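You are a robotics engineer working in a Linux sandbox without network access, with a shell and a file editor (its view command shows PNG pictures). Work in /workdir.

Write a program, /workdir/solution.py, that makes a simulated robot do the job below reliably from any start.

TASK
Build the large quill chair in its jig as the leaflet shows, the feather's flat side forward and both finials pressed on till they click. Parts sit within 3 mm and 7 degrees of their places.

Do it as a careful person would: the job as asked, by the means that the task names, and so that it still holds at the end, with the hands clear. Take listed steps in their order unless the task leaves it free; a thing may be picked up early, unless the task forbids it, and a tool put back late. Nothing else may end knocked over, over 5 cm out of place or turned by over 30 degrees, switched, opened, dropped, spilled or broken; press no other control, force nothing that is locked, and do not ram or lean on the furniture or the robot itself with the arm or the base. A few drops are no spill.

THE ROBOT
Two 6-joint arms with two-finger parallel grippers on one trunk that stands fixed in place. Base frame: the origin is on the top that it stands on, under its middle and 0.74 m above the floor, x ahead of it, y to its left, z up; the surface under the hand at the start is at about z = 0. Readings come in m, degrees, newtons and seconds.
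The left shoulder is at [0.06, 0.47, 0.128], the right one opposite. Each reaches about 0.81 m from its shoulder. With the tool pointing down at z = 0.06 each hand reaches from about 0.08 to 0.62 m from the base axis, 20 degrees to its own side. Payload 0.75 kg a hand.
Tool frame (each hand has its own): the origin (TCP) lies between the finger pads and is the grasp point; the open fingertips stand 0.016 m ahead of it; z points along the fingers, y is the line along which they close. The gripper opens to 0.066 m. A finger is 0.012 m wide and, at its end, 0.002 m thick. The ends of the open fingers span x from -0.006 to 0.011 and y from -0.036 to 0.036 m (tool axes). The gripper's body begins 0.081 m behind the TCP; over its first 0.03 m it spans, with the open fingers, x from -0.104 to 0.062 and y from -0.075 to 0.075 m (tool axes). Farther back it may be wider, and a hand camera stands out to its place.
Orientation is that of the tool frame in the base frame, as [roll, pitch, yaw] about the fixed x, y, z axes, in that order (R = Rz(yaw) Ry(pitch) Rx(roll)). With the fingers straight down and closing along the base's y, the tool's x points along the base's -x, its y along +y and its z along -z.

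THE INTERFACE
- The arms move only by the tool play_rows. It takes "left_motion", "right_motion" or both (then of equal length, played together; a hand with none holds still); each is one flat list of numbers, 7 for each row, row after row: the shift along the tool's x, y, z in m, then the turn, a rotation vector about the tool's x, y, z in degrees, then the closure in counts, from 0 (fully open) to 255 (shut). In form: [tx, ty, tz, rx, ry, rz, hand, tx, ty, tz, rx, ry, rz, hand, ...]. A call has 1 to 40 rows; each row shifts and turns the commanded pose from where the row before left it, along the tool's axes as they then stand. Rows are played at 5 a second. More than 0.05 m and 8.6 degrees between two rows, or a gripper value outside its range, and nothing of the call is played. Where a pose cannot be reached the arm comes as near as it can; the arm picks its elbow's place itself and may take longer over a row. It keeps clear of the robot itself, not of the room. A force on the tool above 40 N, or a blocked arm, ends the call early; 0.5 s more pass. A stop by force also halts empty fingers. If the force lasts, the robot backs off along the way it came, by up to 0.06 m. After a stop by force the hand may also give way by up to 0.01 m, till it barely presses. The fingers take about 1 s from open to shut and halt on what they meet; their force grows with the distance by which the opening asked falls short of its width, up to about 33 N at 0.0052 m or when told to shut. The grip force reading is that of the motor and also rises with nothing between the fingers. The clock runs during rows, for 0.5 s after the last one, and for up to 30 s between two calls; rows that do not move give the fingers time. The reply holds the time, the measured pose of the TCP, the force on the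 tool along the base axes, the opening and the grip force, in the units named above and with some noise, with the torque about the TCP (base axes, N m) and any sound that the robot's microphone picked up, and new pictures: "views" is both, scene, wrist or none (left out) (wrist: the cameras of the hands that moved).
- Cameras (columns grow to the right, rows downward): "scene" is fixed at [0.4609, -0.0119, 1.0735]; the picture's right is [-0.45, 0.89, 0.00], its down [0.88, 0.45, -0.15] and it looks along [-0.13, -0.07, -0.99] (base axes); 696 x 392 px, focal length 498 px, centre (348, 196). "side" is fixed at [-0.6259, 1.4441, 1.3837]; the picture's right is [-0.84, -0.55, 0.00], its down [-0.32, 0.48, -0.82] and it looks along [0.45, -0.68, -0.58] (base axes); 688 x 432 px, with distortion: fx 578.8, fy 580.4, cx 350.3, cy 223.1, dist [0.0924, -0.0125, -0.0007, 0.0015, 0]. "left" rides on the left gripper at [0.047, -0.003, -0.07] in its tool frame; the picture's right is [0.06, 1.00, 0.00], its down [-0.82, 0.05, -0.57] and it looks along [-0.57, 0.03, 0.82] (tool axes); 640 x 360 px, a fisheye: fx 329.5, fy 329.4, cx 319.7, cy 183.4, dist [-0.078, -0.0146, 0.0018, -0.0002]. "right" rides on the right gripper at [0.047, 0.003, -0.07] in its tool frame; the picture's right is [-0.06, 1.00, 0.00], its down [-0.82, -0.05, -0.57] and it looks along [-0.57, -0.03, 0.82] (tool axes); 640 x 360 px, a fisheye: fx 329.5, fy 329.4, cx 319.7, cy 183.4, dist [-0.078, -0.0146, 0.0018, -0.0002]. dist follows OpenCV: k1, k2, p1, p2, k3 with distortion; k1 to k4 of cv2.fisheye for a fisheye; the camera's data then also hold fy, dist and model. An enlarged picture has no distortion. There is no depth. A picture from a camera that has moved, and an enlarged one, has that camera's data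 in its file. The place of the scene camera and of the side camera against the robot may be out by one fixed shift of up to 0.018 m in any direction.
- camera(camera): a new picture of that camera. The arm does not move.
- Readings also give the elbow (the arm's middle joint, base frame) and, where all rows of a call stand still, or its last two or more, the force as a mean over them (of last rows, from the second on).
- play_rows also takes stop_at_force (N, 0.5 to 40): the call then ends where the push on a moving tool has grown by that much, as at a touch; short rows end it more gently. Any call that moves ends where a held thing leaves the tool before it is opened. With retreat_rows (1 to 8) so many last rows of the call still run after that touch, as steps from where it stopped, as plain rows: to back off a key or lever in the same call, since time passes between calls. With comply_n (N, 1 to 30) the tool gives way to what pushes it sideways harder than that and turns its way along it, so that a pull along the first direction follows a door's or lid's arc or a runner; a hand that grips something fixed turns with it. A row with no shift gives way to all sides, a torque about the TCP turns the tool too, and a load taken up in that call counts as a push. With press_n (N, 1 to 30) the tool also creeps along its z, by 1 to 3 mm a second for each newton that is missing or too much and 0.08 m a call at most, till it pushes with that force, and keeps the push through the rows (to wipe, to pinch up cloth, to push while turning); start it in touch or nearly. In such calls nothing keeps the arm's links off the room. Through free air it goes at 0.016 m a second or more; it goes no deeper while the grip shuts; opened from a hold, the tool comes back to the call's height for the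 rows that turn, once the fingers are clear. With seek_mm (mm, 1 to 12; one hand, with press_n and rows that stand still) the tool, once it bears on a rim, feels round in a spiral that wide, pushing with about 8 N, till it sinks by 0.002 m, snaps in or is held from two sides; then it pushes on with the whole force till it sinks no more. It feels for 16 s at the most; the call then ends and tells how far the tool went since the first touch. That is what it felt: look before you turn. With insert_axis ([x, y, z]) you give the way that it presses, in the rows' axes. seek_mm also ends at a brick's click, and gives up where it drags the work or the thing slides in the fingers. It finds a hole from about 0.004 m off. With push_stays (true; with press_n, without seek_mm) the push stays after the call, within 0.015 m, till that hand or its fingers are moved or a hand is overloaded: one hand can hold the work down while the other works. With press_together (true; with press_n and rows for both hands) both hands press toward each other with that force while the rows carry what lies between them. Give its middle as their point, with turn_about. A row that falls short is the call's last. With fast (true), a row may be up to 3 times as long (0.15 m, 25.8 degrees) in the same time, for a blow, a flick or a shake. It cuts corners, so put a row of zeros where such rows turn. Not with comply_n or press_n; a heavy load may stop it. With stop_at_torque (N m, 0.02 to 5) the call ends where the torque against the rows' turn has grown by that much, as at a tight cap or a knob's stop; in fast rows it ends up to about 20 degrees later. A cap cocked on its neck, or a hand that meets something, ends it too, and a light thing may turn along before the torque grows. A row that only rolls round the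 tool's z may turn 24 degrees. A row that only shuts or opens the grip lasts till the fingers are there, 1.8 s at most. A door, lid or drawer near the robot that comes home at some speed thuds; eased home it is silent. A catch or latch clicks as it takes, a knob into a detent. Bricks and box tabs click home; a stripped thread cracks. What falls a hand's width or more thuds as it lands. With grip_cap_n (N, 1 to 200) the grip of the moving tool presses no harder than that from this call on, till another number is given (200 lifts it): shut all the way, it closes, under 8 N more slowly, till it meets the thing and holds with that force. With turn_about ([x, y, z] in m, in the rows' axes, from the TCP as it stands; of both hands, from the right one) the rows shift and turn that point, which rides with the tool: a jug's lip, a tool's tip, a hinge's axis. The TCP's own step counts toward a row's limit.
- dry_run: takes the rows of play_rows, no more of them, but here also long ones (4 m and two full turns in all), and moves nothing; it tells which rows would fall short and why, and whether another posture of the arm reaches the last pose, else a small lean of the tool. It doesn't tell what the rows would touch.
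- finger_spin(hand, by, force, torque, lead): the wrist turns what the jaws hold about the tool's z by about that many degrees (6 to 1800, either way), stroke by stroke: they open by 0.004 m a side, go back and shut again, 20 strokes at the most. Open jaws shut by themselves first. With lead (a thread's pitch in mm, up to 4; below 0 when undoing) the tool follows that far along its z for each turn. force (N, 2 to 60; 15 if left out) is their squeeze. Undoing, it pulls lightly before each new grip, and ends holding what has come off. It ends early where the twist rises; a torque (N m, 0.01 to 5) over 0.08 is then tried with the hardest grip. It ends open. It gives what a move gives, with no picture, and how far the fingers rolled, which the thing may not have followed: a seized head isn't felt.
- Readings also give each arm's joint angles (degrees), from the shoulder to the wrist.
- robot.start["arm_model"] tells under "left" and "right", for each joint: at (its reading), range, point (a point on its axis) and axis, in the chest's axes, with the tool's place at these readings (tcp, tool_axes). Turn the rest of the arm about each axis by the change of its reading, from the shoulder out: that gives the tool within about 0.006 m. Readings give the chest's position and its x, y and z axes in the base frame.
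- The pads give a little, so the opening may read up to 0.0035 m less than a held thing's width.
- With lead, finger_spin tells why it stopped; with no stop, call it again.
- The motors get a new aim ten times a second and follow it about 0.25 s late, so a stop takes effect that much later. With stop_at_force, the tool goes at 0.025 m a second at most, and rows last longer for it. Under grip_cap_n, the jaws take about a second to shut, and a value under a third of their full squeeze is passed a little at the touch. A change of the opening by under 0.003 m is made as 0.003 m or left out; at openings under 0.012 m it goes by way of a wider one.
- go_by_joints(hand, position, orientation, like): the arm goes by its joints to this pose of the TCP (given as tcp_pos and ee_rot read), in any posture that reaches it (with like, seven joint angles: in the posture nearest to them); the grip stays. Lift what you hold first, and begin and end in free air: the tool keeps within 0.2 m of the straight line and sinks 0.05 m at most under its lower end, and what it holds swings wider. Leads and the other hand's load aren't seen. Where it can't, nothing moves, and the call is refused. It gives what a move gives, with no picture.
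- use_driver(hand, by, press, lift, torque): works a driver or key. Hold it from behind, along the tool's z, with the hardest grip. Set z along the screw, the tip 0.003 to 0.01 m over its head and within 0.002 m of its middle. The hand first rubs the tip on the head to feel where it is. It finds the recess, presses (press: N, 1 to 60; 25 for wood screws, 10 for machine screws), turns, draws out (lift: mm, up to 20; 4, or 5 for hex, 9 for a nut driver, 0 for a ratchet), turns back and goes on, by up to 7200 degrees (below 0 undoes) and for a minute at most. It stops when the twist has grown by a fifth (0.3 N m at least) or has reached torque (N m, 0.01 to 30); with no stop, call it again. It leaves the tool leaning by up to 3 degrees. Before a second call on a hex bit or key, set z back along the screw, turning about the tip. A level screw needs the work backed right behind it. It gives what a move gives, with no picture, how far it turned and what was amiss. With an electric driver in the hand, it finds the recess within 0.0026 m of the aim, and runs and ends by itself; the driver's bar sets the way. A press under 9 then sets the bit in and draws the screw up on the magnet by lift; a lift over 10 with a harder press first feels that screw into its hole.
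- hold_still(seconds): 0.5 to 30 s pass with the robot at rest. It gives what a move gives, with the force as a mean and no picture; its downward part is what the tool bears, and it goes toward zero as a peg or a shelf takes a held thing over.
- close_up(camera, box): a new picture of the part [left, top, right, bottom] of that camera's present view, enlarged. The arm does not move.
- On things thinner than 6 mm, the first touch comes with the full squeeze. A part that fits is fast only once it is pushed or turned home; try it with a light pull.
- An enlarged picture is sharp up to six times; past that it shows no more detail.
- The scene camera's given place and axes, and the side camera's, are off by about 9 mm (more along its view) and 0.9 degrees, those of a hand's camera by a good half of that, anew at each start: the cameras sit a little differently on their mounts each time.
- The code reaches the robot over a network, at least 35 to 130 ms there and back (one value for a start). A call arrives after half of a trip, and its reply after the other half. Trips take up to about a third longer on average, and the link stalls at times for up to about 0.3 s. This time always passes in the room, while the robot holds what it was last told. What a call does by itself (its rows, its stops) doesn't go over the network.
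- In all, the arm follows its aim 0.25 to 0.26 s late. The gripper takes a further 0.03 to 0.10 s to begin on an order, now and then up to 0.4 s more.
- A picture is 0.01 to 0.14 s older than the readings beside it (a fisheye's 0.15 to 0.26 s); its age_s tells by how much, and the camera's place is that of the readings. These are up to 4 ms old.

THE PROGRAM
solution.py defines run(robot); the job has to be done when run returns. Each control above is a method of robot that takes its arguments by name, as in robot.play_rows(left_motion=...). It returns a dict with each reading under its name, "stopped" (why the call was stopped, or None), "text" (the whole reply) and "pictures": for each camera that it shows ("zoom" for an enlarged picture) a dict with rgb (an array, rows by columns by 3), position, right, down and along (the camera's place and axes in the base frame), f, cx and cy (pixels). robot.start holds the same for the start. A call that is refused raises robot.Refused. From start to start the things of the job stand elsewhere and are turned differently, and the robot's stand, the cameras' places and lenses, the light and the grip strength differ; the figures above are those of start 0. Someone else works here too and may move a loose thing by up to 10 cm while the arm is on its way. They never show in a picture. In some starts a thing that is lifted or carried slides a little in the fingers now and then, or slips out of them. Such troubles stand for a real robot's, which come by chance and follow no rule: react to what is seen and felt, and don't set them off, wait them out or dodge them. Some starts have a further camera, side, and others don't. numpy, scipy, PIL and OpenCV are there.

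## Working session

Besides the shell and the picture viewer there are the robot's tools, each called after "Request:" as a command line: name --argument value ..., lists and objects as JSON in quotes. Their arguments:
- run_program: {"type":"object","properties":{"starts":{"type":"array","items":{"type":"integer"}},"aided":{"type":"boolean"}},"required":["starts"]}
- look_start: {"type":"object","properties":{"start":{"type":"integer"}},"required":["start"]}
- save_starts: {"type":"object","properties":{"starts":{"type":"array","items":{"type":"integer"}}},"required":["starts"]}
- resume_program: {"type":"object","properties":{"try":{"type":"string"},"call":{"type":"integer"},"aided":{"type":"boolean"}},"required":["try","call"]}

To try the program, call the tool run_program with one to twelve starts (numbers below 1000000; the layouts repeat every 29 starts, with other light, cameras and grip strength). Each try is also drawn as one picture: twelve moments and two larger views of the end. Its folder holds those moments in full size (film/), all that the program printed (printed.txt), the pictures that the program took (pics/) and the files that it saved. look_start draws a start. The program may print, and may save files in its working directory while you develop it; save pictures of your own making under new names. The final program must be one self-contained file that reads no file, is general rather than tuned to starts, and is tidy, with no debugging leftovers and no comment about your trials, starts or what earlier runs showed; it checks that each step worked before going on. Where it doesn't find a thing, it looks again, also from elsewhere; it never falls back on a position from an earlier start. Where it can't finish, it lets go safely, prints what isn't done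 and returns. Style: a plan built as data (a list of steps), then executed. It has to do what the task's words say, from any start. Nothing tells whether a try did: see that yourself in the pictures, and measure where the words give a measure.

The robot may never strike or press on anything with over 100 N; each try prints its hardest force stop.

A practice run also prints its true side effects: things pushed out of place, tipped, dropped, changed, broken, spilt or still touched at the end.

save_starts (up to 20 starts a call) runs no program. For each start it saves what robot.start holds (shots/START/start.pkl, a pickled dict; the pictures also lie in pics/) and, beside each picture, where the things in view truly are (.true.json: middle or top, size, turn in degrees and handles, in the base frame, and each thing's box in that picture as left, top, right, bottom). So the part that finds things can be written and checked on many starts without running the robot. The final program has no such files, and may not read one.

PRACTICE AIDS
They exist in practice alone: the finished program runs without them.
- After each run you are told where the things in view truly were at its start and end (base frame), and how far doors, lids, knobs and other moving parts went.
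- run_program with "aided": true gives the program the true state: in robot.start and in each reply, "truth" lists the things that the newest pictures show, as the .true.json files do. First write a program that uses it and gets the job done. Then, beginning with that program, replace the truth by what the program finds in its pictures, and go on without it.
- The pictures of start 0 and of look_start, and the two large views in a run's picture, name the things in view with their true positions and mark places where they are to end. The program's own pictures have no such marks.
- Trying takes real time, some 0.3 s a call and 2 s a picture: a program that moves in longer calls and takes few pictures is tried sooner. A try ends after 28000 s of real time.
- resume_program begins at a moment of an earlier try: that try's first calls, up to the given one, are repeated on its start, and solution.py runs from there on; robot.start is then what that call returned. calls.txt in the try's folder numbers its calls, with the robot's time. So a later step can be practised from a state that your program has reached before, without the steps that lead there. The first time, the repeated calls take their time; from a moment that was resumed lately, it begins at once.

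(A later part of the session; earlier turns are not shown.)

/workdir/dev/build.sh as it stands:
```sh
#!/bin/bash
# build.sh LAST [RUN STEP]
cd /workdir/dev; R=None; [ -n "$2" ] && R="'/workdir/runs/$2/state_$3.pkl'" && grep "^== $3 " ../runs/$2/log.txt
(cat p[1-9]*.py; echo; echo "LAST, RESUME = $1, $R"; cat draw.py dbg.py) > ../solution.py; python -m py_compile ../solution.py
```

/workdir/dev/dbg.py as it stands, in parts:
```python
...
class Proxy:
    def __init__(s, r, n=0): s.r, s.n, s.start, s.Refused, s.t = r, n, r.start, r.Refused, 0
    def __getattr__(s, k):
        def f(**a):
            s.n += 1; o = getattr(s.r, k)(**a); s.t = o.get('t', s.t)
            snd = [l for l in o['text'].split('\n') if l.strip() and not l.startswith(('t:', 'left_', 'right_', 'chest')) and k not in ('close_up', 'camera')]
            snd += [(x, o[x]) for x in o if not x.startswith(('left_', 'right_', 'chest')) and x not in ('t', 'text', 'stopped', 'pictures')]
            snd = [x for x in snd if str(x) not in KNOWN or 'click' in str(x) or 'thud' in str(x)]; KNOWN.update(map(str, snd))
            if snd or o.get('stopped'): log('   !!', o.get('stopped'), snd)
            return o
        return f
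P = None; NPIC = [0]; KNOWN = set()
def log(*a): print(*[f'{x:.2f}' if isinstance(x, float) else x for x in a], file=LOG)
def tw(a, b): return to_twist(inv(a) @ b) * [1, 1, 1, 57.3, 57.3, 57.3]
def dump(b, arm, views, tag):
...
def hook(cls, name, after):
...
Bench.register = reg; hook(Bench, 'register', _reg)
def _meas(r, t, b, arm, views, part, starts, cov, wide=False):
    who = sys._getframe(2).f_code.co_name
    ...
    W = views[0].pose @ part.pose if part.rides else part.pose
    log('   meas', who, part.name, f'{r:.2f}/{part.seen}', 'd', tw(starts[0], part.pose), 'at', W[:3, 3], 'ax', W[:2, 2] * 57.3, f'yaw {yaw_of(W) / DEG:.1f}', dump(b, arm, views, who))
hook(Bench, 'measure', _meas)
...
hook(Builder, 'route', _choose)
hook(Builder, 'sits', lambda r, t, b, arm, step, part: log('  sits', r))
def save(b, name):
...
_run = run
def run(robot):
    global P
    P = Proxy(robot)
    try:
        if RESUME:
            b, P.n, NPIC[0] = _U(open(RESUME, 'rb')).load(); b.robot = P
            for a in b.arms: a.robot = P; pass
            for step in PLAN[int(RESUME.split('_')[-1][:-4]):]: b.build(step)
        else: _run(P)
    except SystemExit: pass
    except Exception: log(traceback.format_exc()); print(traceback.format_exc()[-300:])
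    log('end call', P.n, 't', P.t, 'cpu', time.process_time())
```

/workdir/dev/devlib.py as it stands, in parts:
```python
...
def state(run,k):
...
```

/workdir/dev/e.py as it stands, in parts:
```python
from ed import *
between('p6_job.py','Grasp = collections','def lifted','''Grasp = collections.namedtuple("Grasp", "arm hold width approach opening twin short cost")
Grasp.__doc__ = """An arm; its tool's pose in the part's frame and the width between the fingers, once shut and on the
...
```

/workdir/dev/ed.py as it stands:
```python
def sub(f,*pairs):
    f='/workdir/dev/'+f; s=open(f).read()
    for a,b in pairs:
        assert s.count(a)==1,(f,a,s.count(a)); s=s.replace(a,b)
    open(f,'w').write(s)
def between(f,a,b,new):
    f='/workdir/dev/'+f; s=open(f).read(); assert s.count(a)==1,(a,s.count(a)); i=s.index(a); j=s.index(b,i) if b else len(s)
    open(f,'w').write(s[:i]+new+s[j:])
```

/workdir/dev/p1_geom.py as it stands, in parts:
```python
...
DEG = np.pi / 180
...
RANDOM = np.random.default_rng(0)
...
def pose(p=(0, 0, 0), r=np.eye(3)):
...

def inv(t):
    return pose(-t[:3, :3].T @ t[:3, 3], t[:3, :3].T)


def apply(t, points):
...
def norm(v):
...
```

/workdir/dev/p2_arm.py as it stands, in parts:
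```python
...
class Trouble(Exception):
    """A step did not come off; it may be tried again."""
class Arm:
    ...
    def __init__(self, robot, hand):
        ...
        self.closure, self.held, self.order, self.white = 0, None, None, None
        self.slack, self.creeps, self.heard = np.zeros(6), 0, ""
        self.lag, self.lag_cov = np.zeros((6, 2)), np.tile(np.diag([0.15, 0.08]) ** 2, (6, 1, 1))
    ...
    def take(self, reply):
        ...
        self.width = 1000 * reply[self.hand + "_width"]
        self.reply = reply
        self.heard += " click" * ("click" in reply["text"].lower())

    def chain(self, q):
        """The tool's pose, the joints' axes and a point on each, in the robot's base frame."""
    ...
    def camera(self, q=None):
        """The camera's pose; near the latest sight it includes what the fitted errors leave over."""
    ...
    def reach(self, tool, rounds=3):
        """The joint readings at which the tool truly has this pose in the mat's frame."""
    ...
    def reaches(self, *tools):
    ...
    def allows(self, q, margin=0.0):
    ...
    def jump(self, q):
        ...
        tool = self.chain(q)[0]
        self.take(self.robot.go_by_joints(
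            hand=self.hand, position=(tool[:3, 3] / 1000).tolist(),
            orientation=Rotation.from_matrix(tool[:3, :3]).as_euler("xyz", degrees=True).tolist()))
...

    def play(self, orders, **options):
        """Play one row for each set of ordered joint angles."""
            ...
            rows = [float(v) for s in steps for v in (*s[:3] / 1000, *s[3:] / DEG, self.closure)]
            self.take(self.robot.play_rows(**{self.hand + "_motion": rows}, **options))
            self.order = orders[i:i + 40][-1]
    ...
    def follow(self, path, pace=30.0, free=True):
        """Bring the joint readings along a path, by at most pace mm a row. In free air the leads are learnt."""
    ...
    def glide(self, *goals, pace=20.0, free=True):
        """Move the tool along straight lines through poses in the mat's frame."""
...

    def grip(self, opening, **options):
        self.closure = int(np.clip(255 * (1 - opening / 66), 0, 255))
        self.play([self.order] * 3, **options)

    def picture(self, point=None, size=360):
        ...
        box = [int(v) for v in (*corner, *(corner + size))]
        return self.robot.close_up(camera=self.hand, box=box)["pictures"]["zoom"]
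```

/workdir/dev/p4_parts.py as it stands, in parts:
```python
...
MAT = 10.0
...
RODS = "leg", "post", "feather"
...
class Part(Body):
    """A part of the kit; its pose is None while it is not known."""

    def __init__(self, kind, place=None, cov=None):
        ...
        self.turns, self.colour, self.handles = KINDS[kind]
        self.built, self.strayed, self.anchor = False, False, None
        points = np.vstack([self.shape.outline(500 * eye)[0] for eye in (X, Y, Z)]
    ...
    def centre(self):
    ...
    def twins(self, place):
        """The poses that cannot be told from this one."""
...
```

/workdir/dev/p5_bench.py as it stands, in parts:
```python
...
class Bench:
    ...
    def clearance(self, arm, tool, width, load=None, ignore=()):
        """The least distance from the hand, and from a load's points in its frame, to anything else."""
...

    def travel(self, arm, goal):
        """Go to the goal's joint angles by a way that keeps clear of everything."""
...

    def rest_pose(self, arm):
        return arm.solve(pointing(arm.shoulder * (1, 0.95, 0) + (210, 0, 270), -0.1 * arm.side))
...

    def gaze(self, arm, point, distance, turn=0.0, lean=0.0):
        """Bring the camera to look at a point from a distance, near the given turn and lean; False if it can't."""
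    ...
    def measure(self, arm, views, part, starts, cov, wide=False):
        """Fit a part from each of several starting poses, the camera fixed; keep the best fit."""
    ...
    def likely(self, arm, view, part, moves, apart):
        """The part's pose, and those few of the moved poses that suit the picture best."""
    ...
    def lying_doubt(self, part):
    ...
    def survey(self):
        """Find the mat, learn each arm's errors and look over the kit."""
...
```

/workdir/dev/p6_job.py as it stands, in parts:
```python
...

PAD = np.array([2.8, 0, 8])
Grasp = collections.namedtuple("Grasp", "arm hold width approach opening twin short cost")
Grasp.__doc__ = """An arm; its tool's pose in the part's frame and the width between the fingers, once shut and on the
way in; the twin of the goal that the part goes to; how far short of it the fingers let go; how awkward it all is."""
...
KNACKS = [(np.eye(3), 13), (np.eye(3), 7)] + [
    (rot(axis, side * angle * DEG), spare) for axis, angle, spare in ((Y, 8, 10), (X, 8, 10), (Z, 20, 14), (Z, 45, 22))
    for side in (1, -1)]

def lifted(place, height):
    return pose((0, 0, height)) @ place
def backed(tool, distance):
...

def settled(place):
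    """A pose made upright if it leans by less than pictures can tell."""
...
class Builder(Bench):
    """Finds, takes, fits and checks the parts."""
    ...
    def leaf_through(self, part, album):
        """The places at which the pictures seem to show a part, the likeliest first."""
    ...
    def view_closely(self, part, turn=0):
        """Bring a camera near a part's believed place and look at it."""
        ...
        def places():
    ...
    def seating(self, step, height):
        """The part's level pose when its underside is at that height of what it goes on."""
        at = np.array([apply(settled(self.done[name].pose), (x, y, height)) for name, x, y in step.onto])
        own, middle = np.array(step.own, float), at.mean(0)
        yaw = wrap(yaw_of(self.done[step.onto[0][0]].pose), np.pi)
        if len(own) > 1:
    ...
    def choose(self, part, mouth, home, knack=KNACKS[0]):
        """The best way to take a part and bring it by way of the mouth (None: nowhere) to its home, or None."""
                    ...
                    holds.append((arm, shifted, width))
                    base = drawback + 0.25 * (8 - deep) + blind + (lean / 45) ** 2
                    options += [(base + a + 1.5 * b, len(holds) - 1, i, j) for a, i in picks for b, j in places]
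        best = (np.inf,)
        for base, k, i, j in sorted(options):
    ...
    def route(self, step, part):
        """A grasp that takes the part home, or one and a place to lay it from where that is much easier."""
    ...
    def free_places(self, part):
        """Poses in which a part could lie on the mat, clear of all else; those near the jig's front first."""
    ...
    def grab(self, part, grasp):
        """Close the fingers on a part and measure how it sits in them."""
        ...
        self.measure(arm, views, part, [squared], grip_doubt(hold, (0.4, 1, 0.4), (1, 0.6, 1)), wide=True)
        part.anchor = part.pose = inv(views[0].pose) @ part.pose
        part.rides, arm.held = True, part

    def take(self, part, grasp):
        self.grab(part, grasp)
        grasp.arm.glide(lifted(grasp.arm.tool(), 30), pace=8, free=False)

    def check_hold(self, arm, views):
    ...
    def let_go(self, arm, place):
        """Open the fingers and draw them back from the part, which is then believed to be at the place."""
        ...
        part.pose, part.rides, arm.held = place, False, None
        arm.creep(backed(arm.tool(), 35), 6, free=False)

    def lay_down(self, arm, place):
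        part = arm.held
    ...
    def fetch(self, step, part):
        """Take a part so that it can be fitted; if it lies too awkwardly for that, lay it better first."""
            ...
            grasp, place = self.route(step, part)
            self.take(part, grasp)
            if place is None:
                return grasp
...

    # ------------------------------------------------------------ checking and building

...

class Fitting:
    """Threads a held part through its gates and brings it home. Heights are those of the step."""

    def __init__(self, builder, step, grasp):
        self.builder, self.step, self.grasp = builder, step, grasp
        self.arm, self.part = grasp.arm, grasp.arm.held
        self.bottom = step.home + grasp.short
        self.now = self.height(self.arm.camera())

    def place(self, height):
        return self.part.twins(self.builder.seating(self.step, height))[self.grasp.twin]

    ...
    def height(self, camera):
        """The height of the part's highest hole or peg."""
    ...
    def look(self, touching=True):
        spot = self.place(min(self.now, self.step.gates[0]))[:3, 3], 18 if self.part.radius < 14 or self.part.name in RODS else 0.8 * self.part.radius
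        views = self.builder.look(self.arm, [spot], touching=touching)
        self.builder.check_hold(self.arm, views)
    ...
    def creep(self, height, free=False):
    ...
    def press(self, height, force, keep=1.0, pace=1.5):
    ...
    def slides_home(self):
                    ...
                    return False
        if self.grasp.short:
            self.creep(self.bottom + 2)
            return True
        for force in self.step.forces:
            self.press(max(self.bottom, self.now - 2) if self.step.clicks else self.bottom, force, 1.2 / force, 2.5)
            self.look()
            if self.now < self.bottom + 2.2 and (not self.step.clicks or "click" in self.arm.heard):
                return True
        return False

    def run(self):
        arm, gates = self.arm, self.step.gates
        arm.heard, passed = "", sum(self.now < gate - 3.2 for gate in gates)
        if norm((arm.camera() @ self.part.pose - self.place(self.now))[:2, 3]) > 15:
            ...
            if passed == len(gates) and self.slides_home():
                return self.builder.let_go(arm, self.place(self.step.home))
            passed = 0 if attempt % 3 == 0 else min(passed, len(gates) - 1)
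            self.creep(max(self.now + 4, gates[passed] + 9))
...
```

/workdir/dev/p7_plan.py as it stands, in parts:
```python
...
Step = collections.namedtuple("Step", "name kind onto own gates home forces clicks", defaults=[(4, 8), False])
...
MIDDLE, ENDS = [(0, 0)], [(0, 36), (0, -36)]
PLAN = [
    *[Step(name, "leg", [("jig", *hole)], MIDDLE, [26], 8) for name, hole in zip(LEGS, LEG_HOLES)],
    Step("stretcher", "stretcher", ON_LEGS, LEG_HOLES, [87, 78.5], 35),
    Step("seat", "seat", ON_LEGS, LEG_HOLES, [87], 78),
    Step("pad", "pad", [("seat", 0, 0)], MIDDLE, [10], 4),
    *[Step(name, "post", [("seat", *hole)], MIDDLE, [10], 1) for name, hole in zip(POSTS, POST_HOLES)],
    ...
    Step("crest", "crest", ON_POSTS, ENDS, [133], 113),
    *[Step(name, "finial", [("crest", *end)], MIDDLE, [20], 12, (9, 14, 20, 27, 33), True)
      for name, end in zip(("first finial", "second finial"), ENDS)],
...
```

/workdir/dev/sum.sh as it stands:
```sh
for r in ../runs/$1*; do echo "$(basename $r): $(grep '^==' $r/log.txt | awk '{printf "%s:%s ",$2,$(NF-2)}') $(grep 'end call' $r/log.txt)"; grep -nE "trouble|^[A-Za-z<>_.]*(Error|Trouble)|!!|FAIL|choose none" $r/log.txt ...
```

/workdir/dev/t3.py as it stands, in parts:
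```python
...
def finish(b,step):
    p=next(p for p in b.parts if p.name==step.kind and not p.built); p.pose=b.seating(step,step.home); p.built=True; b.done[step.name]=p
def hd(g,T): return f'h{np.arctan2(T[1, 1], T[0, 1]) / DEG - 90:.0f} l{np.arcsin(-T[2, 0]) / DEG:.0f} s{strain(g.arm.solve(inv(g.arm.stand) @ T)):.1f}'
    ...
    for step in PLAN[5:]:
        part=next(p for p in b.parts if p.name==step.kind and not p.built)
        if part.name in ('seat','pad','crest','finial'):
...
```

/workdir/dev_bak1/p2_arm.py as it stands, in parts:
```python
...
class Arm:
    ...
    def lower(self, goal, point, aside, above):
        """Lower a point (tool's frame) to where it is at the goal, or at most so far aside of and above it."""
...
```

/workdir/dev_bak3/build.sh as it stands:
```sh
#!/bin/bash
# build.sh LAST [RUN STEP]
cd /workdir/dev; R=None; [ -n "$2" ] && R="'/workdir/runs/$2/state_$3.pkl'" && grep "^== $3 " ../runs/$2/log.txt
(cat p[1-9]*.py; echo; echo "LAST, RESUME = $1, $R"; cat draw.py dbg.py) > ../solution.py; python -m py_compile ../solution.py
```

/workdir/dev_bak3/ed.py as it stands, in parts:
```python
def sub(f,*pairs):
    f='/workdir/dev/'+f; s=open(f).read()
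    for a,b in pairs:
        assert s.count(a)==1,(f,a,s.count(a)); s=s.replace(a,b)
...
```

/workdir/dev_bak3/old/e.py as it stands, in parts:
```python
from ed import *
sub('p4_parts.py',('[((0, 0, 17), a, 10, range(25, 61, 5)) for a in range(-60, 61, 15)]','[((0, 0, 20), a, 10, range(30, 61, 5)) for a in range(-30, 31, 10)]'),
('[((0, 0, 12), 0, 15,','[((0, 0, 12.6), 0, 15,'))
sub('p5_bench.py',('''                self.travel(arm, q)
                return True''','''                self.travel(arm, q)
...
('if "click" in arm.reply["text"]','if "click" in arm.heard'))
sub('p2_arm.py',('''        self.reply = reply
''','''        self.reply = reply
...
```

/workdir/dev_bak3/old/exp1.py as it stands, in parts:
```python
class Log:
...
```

View /workdir/pics/m.png

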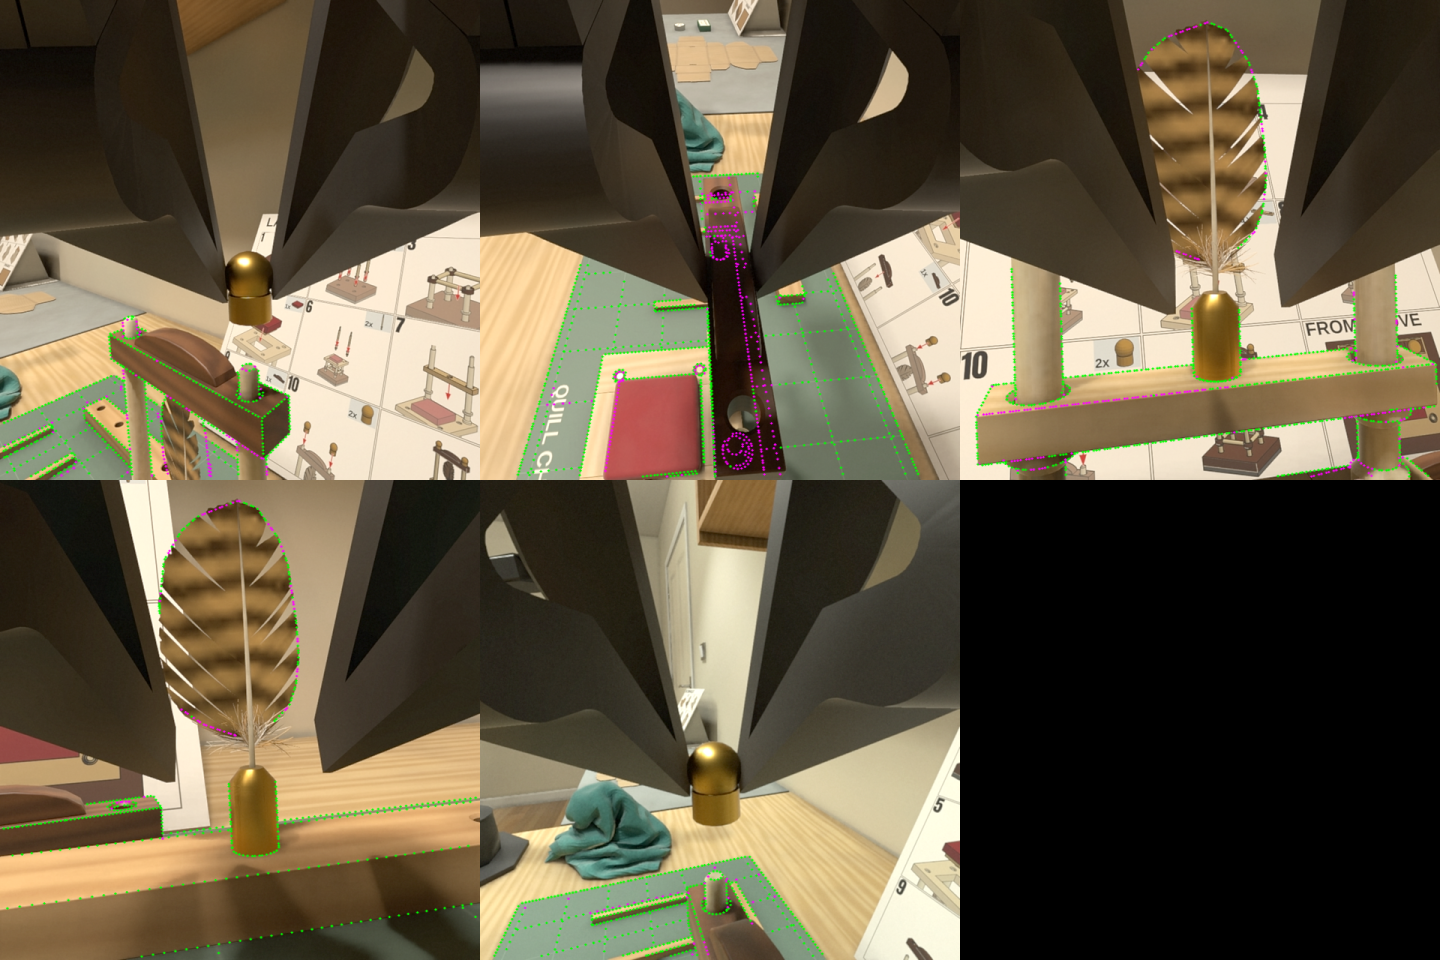

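```bash
cd /workdir/dev; python - <<'E'
from ed import *
sub('p2_arm.py',
('self.slack, self.creeps, self.heard = np.zeros(6), 0, ""','self.slack, self.creeps, self.snapped = np.zeros(6), 0, False'),
('''        self.heard += " click" * ("click" in reply["text"].lower())
''','''        self.listen(reply)

    def listen(self, reply):
        self.snapped |= any(word in str(reply.get("heard")) for word in ("snap", "click"))
'''),
('''        return self.robot.close_up(camera=self.hand, box=box)["pictures"]["zoom"]
''','''        reply = self.robot.close_up(camera=self.hand, box=box)
        self.listen(reply)
        return reply["pictures"]["zoom"]
'''))
between('p5_bench.py','    def travel(self, arm, goal):','    def rest_pose','''    def way(self, arm, goal, margin, guesses):
        """Joint angles that lead to the goal with a margin from everything (less near the ends), or None."""
        load = apply(arm.eye @ arm.held.pose, arm.held.hull) if arm.held else None

        def room_at(q):
            tool = arm.tool(q)
            return tool[:3, 3], self.clearance(arm, tool, arm.width, load)

        def clear(a, b):
            count = 2 + int(np.abs(b - a) @ (550, 550, 450, 200, 220, 80) / min(14, margin + 2))
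            for q in np.linspace(a, b, count)[np.argsort(np.abs(np.linspace(-1, 1, count)))]:
                at, room = room_at(q)
                if room < min([margin] + [r - 1.5 + 0.2 * max(0, norm(at - p) - 35) for p, r in ends]):
                    return False
            return True

        def ways_out(q):
            tool = arm.tool(q)
            ways = [arm.reach(lifted(tool, up)) for up in (50, 110, 190)] + [arm.reach(backed(tool, 70))]
            ways += [q - np.array([0, up, 0, 0, -up, 0]) * DEG for up in (12, 25, 40)]
            ways += list(q + RANDOM.normal((0, -22, 5, 0, 10, 0), (8, 10, 14, 10, 14, 10), (guesses, 6)) * DEG)
            return [q] + [w for w in ways if arm.allows(w) and clear(q, w)][:9]

        ends = [room_at(arm.q), room_at(goal)]
        if clear(arm.q, goal):
            return [goal]
        pairs = list(itertools.product(ways_out(arm.q), ways_out(goal)))
        pairs.sort(key=lambda p: norm(p[0] - arm.q) + norm(p[1] - p[0]) + norm(goal - p[1]))
        tucked = np.array([(arm.q[0] + goal[0]) / 2, -0.45, 1.7, 0, 1.3, (arm.q[5] + goal[5]) / 2])
        for way in [[a, b] for a, b in pairs] + [[a, tucked, b] for a, b in pairs]:
            if all(clear(u, v) for u, v in zip(way, way[1:])):
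                return way + [goal]
        return None

    def travel(self, arm, goal):
        """Go to the goal's joint angles by a clear way; the tighter it is, the slower."""
        if not arm.allows(goal):
            raise Trouble(f"the {arm.hand} arm does not reach")
        for margin, guesses, pace in ((16, 0, 30), (16, 25, 30), (9, 25, 14), (5, 25, 7)):
            way = self.way(arm, goal, margin, guesses)
            if way:
                return arm.follow(way, pace)
        raise Trouble(f"no clear way for the {arm.hand} arm")

''')
s=open('p6_job.py').read()
a=s.index('def lifted('); b=s.index('def settled(')
helpers=s[a:b]; open('p6_job.py','w').write(s[:a]+s[b:])
sub('p1_geom.py',('def inv(t):',helpers+'def inv(t):'))
sub('p4_parts.py',("self.built, self.strayed, self.anchor = False, False, None","self.built, self.strayed, self.clicked, self.anchor, self.origin = False, False, False, None, None"))
E
cat > t7.py <<'E'
exec(open('devlib.py').read())
b=state('038_start37',11)
step=PLAN[11]; part=next(p for p in b.parts if p.name=='crest')
g,pl=b.route(step,part); arm=g.arm
a=lifted(part.pose@g.hold,30); c=lifted(pl,20)@g.hold
arm.q=arm.reach(a); arm.width=13; part.pose=inv(a@arm.eye)@lifted(part.pose,30); part.rides=True; arm.held=part
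for m,n in ((16,0),(16,25),(9,25),(5,25)):
    t=time.time(); w=b.way(arm,arm.reach(c),m,n); print(m,n,None if w is None else np.array(w)/DEG,time.time()-t)
E
python t7.py
```

```text
16 0 None 0.8673813343048096
16 25 [[ 36.67  35.14  48.61   6.53  72.96  -4.48]
 [ 56.98   3.02 100.09   6.57  68.95 -31.6 ]
 [ 57.05  11.24 111.98   8.02  48.95 -34.27]] 1.9224941730499268
9 25 [[ 39.61  37.94  47.46  -6.    74.11   5.16]
 [ 56.98   3.02 100.09   6.57  68.95 -31.6 ]
 [ 57.05  11.24 111.98   8.02  48.95 -34.27]] 2.37410831451416
5 25 [[ 35.61  31.52  59.95   3.18  96.86  11.21]
 [ 57.02   6.65 107.49   7.18  57.97 -32.91]
 [ 57.05  11.24 111.98   8.02  48.95 -34.27]] 4.81841778755188
```

```bash
cd /workdir/dev; python - <<'E'
from ed import *
sub('p2_arm.py',
('''    def listen(self, reply):
        self.snapped |= any(word in str(reply.get("heard")) for word in ("snap", "click"))
''','''    def call(self, control, **arguments):
        try:
            reply = getattr(self.robot, control)(**arguments)
        except self.robot.Refused as refusal:
            raise Trouble(f"the {self.hand} arm refused: {refusal}") from refusal
        self.snapped |= any(word in str(reply.get("heard")) for word in ("snap", "click"))
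        return reply
'''),
('''        self.reply = reply
        self.listen(reply)
''','''        self.reply = reply
'''),
('''        reply = self.robot.close_up(camera=self.hand, box=box)
        self.listen(reply)
        return reply["pictures"]["zoom"]
''','''        return self.call("close_up", camera=self.hand, box=box)["pictures"]["zoom"]
'''),
('''        self.take(self.robot.go_by_joints(
            hand=self.hand, position''','''        self.take(self.call(
            "go_by_joints", hand=self.hand, position'''),
('''    def play(self, orders, **options):''','''    def play(self, orders):'''),
('''self.take(self.robot.play_rows(**{self.hand + "_motion": rows}, **options))''','''self.take(self.call("play_rows", **{self.hand + "_motion": rows}))'''),
('''    def grip(self, opening, **options):''','''    def grip(self, opening):'''),
('''[self.order] * 3, **options)''','''[self.order] * 3)'''))
sub('p4_parts.py',("self.built, self.strayed, self.clicked, self.anchor, self.origin = False, False, False, None, None",
"""self.strayed = self.mounted = self.clicked = False
        self.anchor, self.origin, self.mishaps = None, None, 0"""),
('''    """A part of the kit; its pose is None while it is not known."""''',
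'''    """A part of the kit; its pose is None while it is not known. It has strayed once it may have left its
    first place, is mounted while it rests on the chair, and keeps the pose from which it was taken as its origin."""'''))
sub('p6_job.py',
('''                    base = drawback + 0.25 * (8 - deep) + blind + (lean / 45) ** 2
                    options += [(base + a + 1.5 * b, len(holds) - 1, i, j) for a, i in picks for b, j in places]
''','''                    base = drawback + 0.25 * (8 - deep) + blind + (lean / 45) ** 2 + RANDOM.uniform(0, 3 * part.mishaps)
                    options += [(base + a + 1.5 * b, len(holds) - 1, i, j) for a, i in picks for b, j in places
                                if i == j or not part.mounted]
'''),
('''        part.anchor = part.pose = inv(views[0].pose) @ part.pose
        part.rides, arm.held = True, part

    def take(self, part, grasp):
        self.grab(part, grasp)
        grasp.arm.glide(lifted(grasp.arm.tool(), 30), pace=8, free=False)
''','''        part.anchor = part.pose = inv(views[0].pose) @ part.pose
        part.rides, part.mounted, arm.held = True, False, part
'''),
('''            self.take(part, grasp)
            if place is None:''','''            part.origin = part.pose
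            self.grab(part, grasp)
            grasp.arm.glide(lifted(grasp.arm.tool(), 30), pace=8, free=False)
            if place is None:'''),
('''        arm.creep(backed(arm.tool(), 35), 6, free=False)

''','''        self.back_off(arm)

    def back_off(self, arm):
        tool = arm.tool()
        arm.creep(next((goal for goal in (backed(tool, 35), backed(tool, 20)) if arm.reaches(goal)), tool), 6, free=False)

'''))
between('p6_job.py','    # ------------------------------------------------------------ checking and building','class Fitting:','''    def regrip(self, step, part):
        """Take hold of a part that rests on the chair but is not home."""
        for knack in KNACKS[:2]:
            grasp = self.choose(part, self.seating(step, step.gates[0]), self.seating(step, step.home), knack)
            if grasp:
                self.grab(part, grasp)
                return grasp
        raise Trouble(f"there is no way to take the {part.name} on the chair")

    # ------------------------------------------------------------ after a mishap

    def off_mouth(self, step, arm):
        """How far the held part is beside, and how far above, the mouth of its place."""
        off = (arm.camera() @ arm.held.pose - self.seating(step, step.gates[0]))[:3, 3]
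        return norm(off[:2]), off[2]

    def put_back(self, step, arm):
        """Return the held part to where it was taken from, or to a free place."""
        part = arm.held
        if part.name in RODS and lean_of(part.origin) < 20 * DEG:
            x, y, z = part.origin[:3, 3]
            top = next(box[1, 2] for box in self.mat.shape.boxes[1:3] if box[0, 1] * y > 0)
            self.done["rack"] = self.mat
            Fitting(self, Step("rack", part.name, [("rack", x, y)], MIDDLE, [top], z), arm).run()
            part.mounted = False
            return
        for place in itertools.chain([part.origin], itertools.islice(self.free_places(part), 20)):
            for twin in part.twins(place):
                tool = twin @ inv(arm.eye @ part.pose)
                if arm.reaches(tool, lifted(tool, 20)) and self.clearance(arm, tool, arm.width + 9) > 0:
                    return self.lay_down(arm, twin)
        raise Trouble(f"there is no place to lay the {part.name}")

    def set_down(self, step, arm):
        """Lower the held part onto the mat just as it hangs."""
        part = arm.held
        hanging = pose(r=(arm.camera() @ part.pose)[:3, :3])
        points = apply(hanging, part.hull)
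        for place in itertools.islice(self.free_places(part), 0, 160, 4):
            place = pose((*(apply(place, part.middle) - points.mean(0))[:2], MAT + 1 - points[:, 2].min())) @ hanging
            tool = place @ inv(arm.eye @ part.pose)
            if arm.reaches(tool, lifted(tool, 20)) and self.clearance(arm, tool, arm.width + 9) > 0:
                self.travel(arm, arm.reach(lifted(tool, 20)))
                arm.creep(tool, free=False)
                return self.let_go(arm, place)
        raise Trouble(f"there is no place to set the {part.name} down")

    def release(self, step, arm):
        """Open the fingers where they are."""
        arm.held.mounted = self.off_mouth(step, arm)[0] < 30
        self.let_go(arm, arm.camera() @ arm.held.pose)

    def open_up(self, step, arm):
        """Draw an empty hand back from what it is near."""
        if self.clearance(arm, arm.tool(), arm.width) < 12 or arm.closure == 255:
            arm.grip(min(66, arm.width + 12 * (arm.closure == 255)))
            self.back_off(arm)

    def recover(self, step):
        """Leave both hands empty and clear; a held part stays on the chair only if it is threaded on it."""
        for arm in self.arms:
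            for remedy in (self.put_back, self.set_down, self.release, self.open_up):
                try:
                    if arm.held and remedy != self.release:
                        arm.play([arm.order] * 4)
                        beside, above = self.off_mouth(step, arm)
                        if arm.width < 3 or beside < 8 and above < -2:
                            continue
                    if bool(arm.held) != (remedy == self.open_up):
                        remedy(step, arm)
                except Trouble as trouble:
                    print(f"{step.name}: {trouble}")

    # ------------------------------------------------------------ checking and building

    def is_home(self, step, part):
        off = inv(self.seating(step, step.home)) @ part.pose
        turned = abs(wrap(yaw_of(off), 2 * np.pi / part.turns)) if part.turns < 24 else 0
        unclicked = step.clicks and not part.clicked and off[2, 3] > 0.7
        return norm(off[:3, 3]) < 2.3 and lean_of(off) < 4 * DEG and turned < 3.5 * DEG and not unclicked

    def sits(self, step, part, near=None):
        """Look whether a mounted part is home: with the arm that is near it, or else from elsewhere.
        The feather's turn shows only from the side."""
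        for other in self.done.values():
            other.cov = other.cov + spread((0.3, 0.3, 0.05), (0.2, 0.2, 0.5))
        swivels = part.name == "feather"
        moves = from_twists(grid([0], [0], np.arange(-6, step.gates[0] - step.home + 3, 0.7), [0], [0],
                                 np.arange(-24, 25, 4) * DEG if swivels else [0]))
        for turn in (0, 15, -15) if swivels else (None, 40, -10) if near else (0, 40, -30):
            part.pose = self.seating(step, step.home)
            if turn is None:
                arm, views = near, self.look(near, [(part.centre(), part.radius)], [part])
            else:
                arm, views = self.view_closely(part, turn)
            part.pose = home = self.seating(step, step.home)
            starts = self.likely(arm, views[0], part, home @ moves @ inv(home), 1.5)
            share = self.measure(arm, views, part, starts, spread((0.3, 0.3, 2), (1.5, 1.5, 8 if swivels else 1.5)))
            if share > 0.45 and part.cov[5, 5] < (2 * DEG) ** 2:
                return self.is_home(step, part)
        part.mounted, part.pose = False, None
        raise Trouble(f"the {part.name} is not seen in its place")

    def build(self, step):
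        """Fetch a part, fit it and check it. After a mishap, go on from the state that things are in."""
        spare = [p for p in self.parts if p.name == step.kind and p not in self.done.values()]
        part, near = self.done.pop(step.name, None) or spare[0], None
        for more in range(ATTEMPTS, -1, -1):
            try:
                if part.mounted and self.sits(step, part, near):
                    self.done[step.name] = part
                    return
                if more:
                    grasp = self.regrip(step, part) if part.mounted else self.fetch(step, part)
                    Fitting(self, step, grasp.arm, grasp.twin, grasp.short).run()
                    near = grasp.arm
            except Trouble as trouble:
                print(f"{step.name}: {trouble}")
                part.mishaps, near = part.mishaps + 1, None
                self.recover(step)
        raise Trouble(f"the {step.name} could not be fitted")

    def review(self, plan):
        """Look over the whole chair from both sides; the steps whose parts seem to have left their places."""
        evidence = collections.defaultdict(list)
        for arm in self.arms:
            for part in self.done.values():
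                part.cov = part.cov + spread(0.6, 0.6)
            low, middle, high = apply(self.jig.pose, [(0, 0, 65), (20, 0, 125), (42, 0, 175)])
            if self.gaze(arm, middle, 270, -15 * arm.side, 30):
                self.look(arm, [(low, 65), (high, 65)])
                for step in plan:
                    evidence[step.name].append((self.done[step.name].matched, self.done[step.name].seen))
        missing = {name for name, counts in evidence.items() if np.sum(counts, 0) @ (1, -0.3) < -8}
        return [step for step in plan if step.name in missing or not self.is_home(step, self.done[step.name])]

    def take_stock(self):
        self.survey()
        for part in self.parts:
            if part.pose is None:
                found = self.leaf_through(part, self.album)
                if found:
                    part.pose, part.cov = found[0], self.lying_doubt(part)


''')
sub('p6_job.py',
('''    def __init__(self, builder, step, grasp):
        self.builder, self.step, self.grasp = builder, step, grasp
        self.arm, self.part = grasp.arm, grasp.arm.held
        self.bottom = step.home + grasp.short
        self.now = self.height(self.arm.camera())
''','''    def __init__(self, builder, step, arm, twin=0, short=0):
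        self.builder, self.step, self.arm, self.part = builder, step, arm, arm.held
        self.twin, self.bottom = twin, step.home + short
        self.now, self.tilt = self.height(arm.camera()), 0
'''),
("[self.grasp.twin]","[self.twin]"),
('''        spot = self.place(min(self.now, self.step.gates[0]))[:3, 3], 18 if self.part.radius < 14 or self.part.name in RODS else 0.8 * self.part.radius
''','''        radius = 18 if self.part.radius < 14 or self.part.name in RODS else 0.8 * self.part.radius
        spot = self.place(min(self.now, self.step.gates[0]))[:3, 3], radius
'''),
('''        if self.grasp.short:
            self.creep(self.bottom + 2)
            return True
        for force in self.step.forces:
            self.press(max(self.bottom, self.now - 2) if self.step.clicks else self.bottom, force, 1.2 / force, 2.5)
            self.look()
            if self.now < self.bottom + 2.2 and (not self.step.clicks or "click" in self.arm.heard):
                return True
        return False
''','''        if self.bottom > self.step.home:
            self.creep(self.bottom + 2)
            return True
        for force in self.step.forces:
            self.press(max(self.bottom, self.now - 2) if self.step.clicks else self.bottom, force, 1.2 / force, 2.5)
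            self.look()
            if self.arm.snapped if self.step.clicks else self.now < self.bottom + 2.2:
                return True
        return self.step.clicks
'''),
('''        arm.heard, passed = "", sum''','''        arm.snapped, passed = False, sum'''),
('''                return self.builder.let_go(arm, self.place(self.step.home))
''','''                self.part.mounted, self.part.clicked = True, self.part.clicked or arm.snapped
                return self.builder.let_go(arm, self.place(self.step.home))
'''),
('''PAD = np.array([2.8, 0, 8])
''','''PAD = np.array([2.8, 0, 8])
ATTEMPTS = 6
'''))
between('p7_plan.py','def run(robot):',None,'''def run(robot):
    builder = Builder(robot)
    try:
        builder.take_stock()
        for step in PLAN:
            builder.build(step)
        for step in builder.review(PLAN):
            builder.build(step)
    except Trouble as trouble:
        print(f"Stopped: {trouble}.")
    undone = [step.name for step in PLAN if step.name not in builder.done]
    print("Not done: " + ", ".join(undone) + "." if undone else "The chair is built.")
    builder.park()
''')
sub('p7_plan.py',("(9, 14, 20, 27, 33)","(11, 13, 15, 18, 21)"))
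sub('p5_bench.py',('''    def gaze(self''','''    def park(self):
        for arm in self.arms:
            try:
                if arm.sights:
                    self.travel(arm, self.rest_pose(arm))
            except Trouble as trouble:
                print(f"Not parked: {trouble}.")

    def gaze(self'''))
sub('t3.py',("not p.built); p.pose=b.seating(step,step.home); p.built=True;","p not in b.done.values()); p.pose=b.seating(step,step.home);"),("part=next(p for p in b.parts if p.name==step.kind and not p.built)","part=next(p for p in b.parts if p.name==step.kind and p not in b.done.values())"))
sub('dbg.py',("""            snd = [l for l in o['text'].split('\\n') if l.strip() and not l.startswith(('t:', 'left_', 'right_', 'chest')) and k not in ('close_up', 'camera')]
            snd += [(x, o[x]) for x in o if not x.startswith(('left_', 'right_', 'chest')) and x not in ('t', 'text', 'stopped', 'pictures')]
            snd = [x for x in snd if str(x) not in KNOWN or 'click' in str(x) or 'thud' in str(x)]; KNOWN.update(map(str, snd))
""","""            snd = o.get('heard')
            if o.get('truth'): s.truth = o['truth']
"""),
("s.r, s.n, s.start, s.Refused, s.t = r, n, r.start, r.Refused, 0","s.r, s.n, s.start, s.Refused, s.t, s.truth = r, n, r.start, r.Refused, 0, None"),
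("""f'yaw {yaw_of(W) / DEG:.1f}', dump(b, arm, views, who))""","""f'yaw {yaw_of(W) / DEG:.1f}', dump(b, arm, views, who), true(part))"""),
("def _meas(","""def true(part):
    T = P.truth['things'] if isinstance(P.truth, dict) else P.truth or []
    return ' '.join(f"TRUE {np.array(t['centre']) * 1000} {t.get('yaw')} {t.get('tilt')}" for t in T if part.name == 'feather' and part.name in t['name'])
def _meas("""),
("lambda r, t, b, arm, step, part: log('  sits', r))","lambda r, t, b, step, part, near=None: log('  sits', r, tw(b.seating(step, step.home), part.pose), f'sd {part.cov[5, 5] ** .5 / DEG:.1f}'))\n"
"def _rev(r, t, b, plan):\n    log('== 99 review', [s.name for s in r], 'call', P.n, 't', int(P.t), 'cpu', int(time.process_time()))\n    for s in plan: p = b.done[s.name]; log('   ', s.name, tw(b.seating(s, s.home), p.pose), f'{p.matched:.0f}/{p.seen}', p.clicked)\n    for a in b.arms: pass\n"
"hook(Builder, 'review', _rev)\nfor _n in ('put_back', 'set_down', 'release', 'open_up', 'regrip'): hook(Builder, _n, lambda r, t, *a, _n=_n: log('  did', _n))\n"
"_print = print\ndef print(*a): _print(*a); log('PRINT', *a)"))
E
sed -i 's/trouble|/PRINT|regrip|/' sum.sh; ./build.sh 99; python -m pyflakes ../solution.py | head; python t3.py "[1,8]" 0
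```

```text
1 seat l 4 RELAY [-140.  180.] 12s | pad r 3 | crest r 4 | finial r 7 | finial r 4
8 seat l 3 | pad r 3 | crest r 17 RELAY [-102. -180.] | finial r 5 | finial r 5
python3.13: No module named pyflakes
```

```bash
cd /workdir/dev; python - <<'E'
from ed import *
sub('p6_job.py',('''            self.done["rack"] = self.mat
            Fitting(self, Step("rack", part.name, [("rack", x, y)], MIDDLE, [top], z), arm).run()''','''            Fitting(self, Step("rack", part.name, [("mat", x, y)], MIDDLE, [top], z), arm).run()'''),
('''        at = np.array([apply(settled(self.done[name].pose), (x, y, height)) for name, x, y in step.onto])
''','''        things = {"mat": self.mat, **self.done}
        at = np.array([apply(settled(things[name].pose), (x, y, height)) for name, x, y in step.onto])
'''),("yaw_of(self.done[step.onto[0][0]].pose)","yaw_of(things[step.onto[0][0]].pose)"))
E
./build.sh 99
```

```text
(no output)
```

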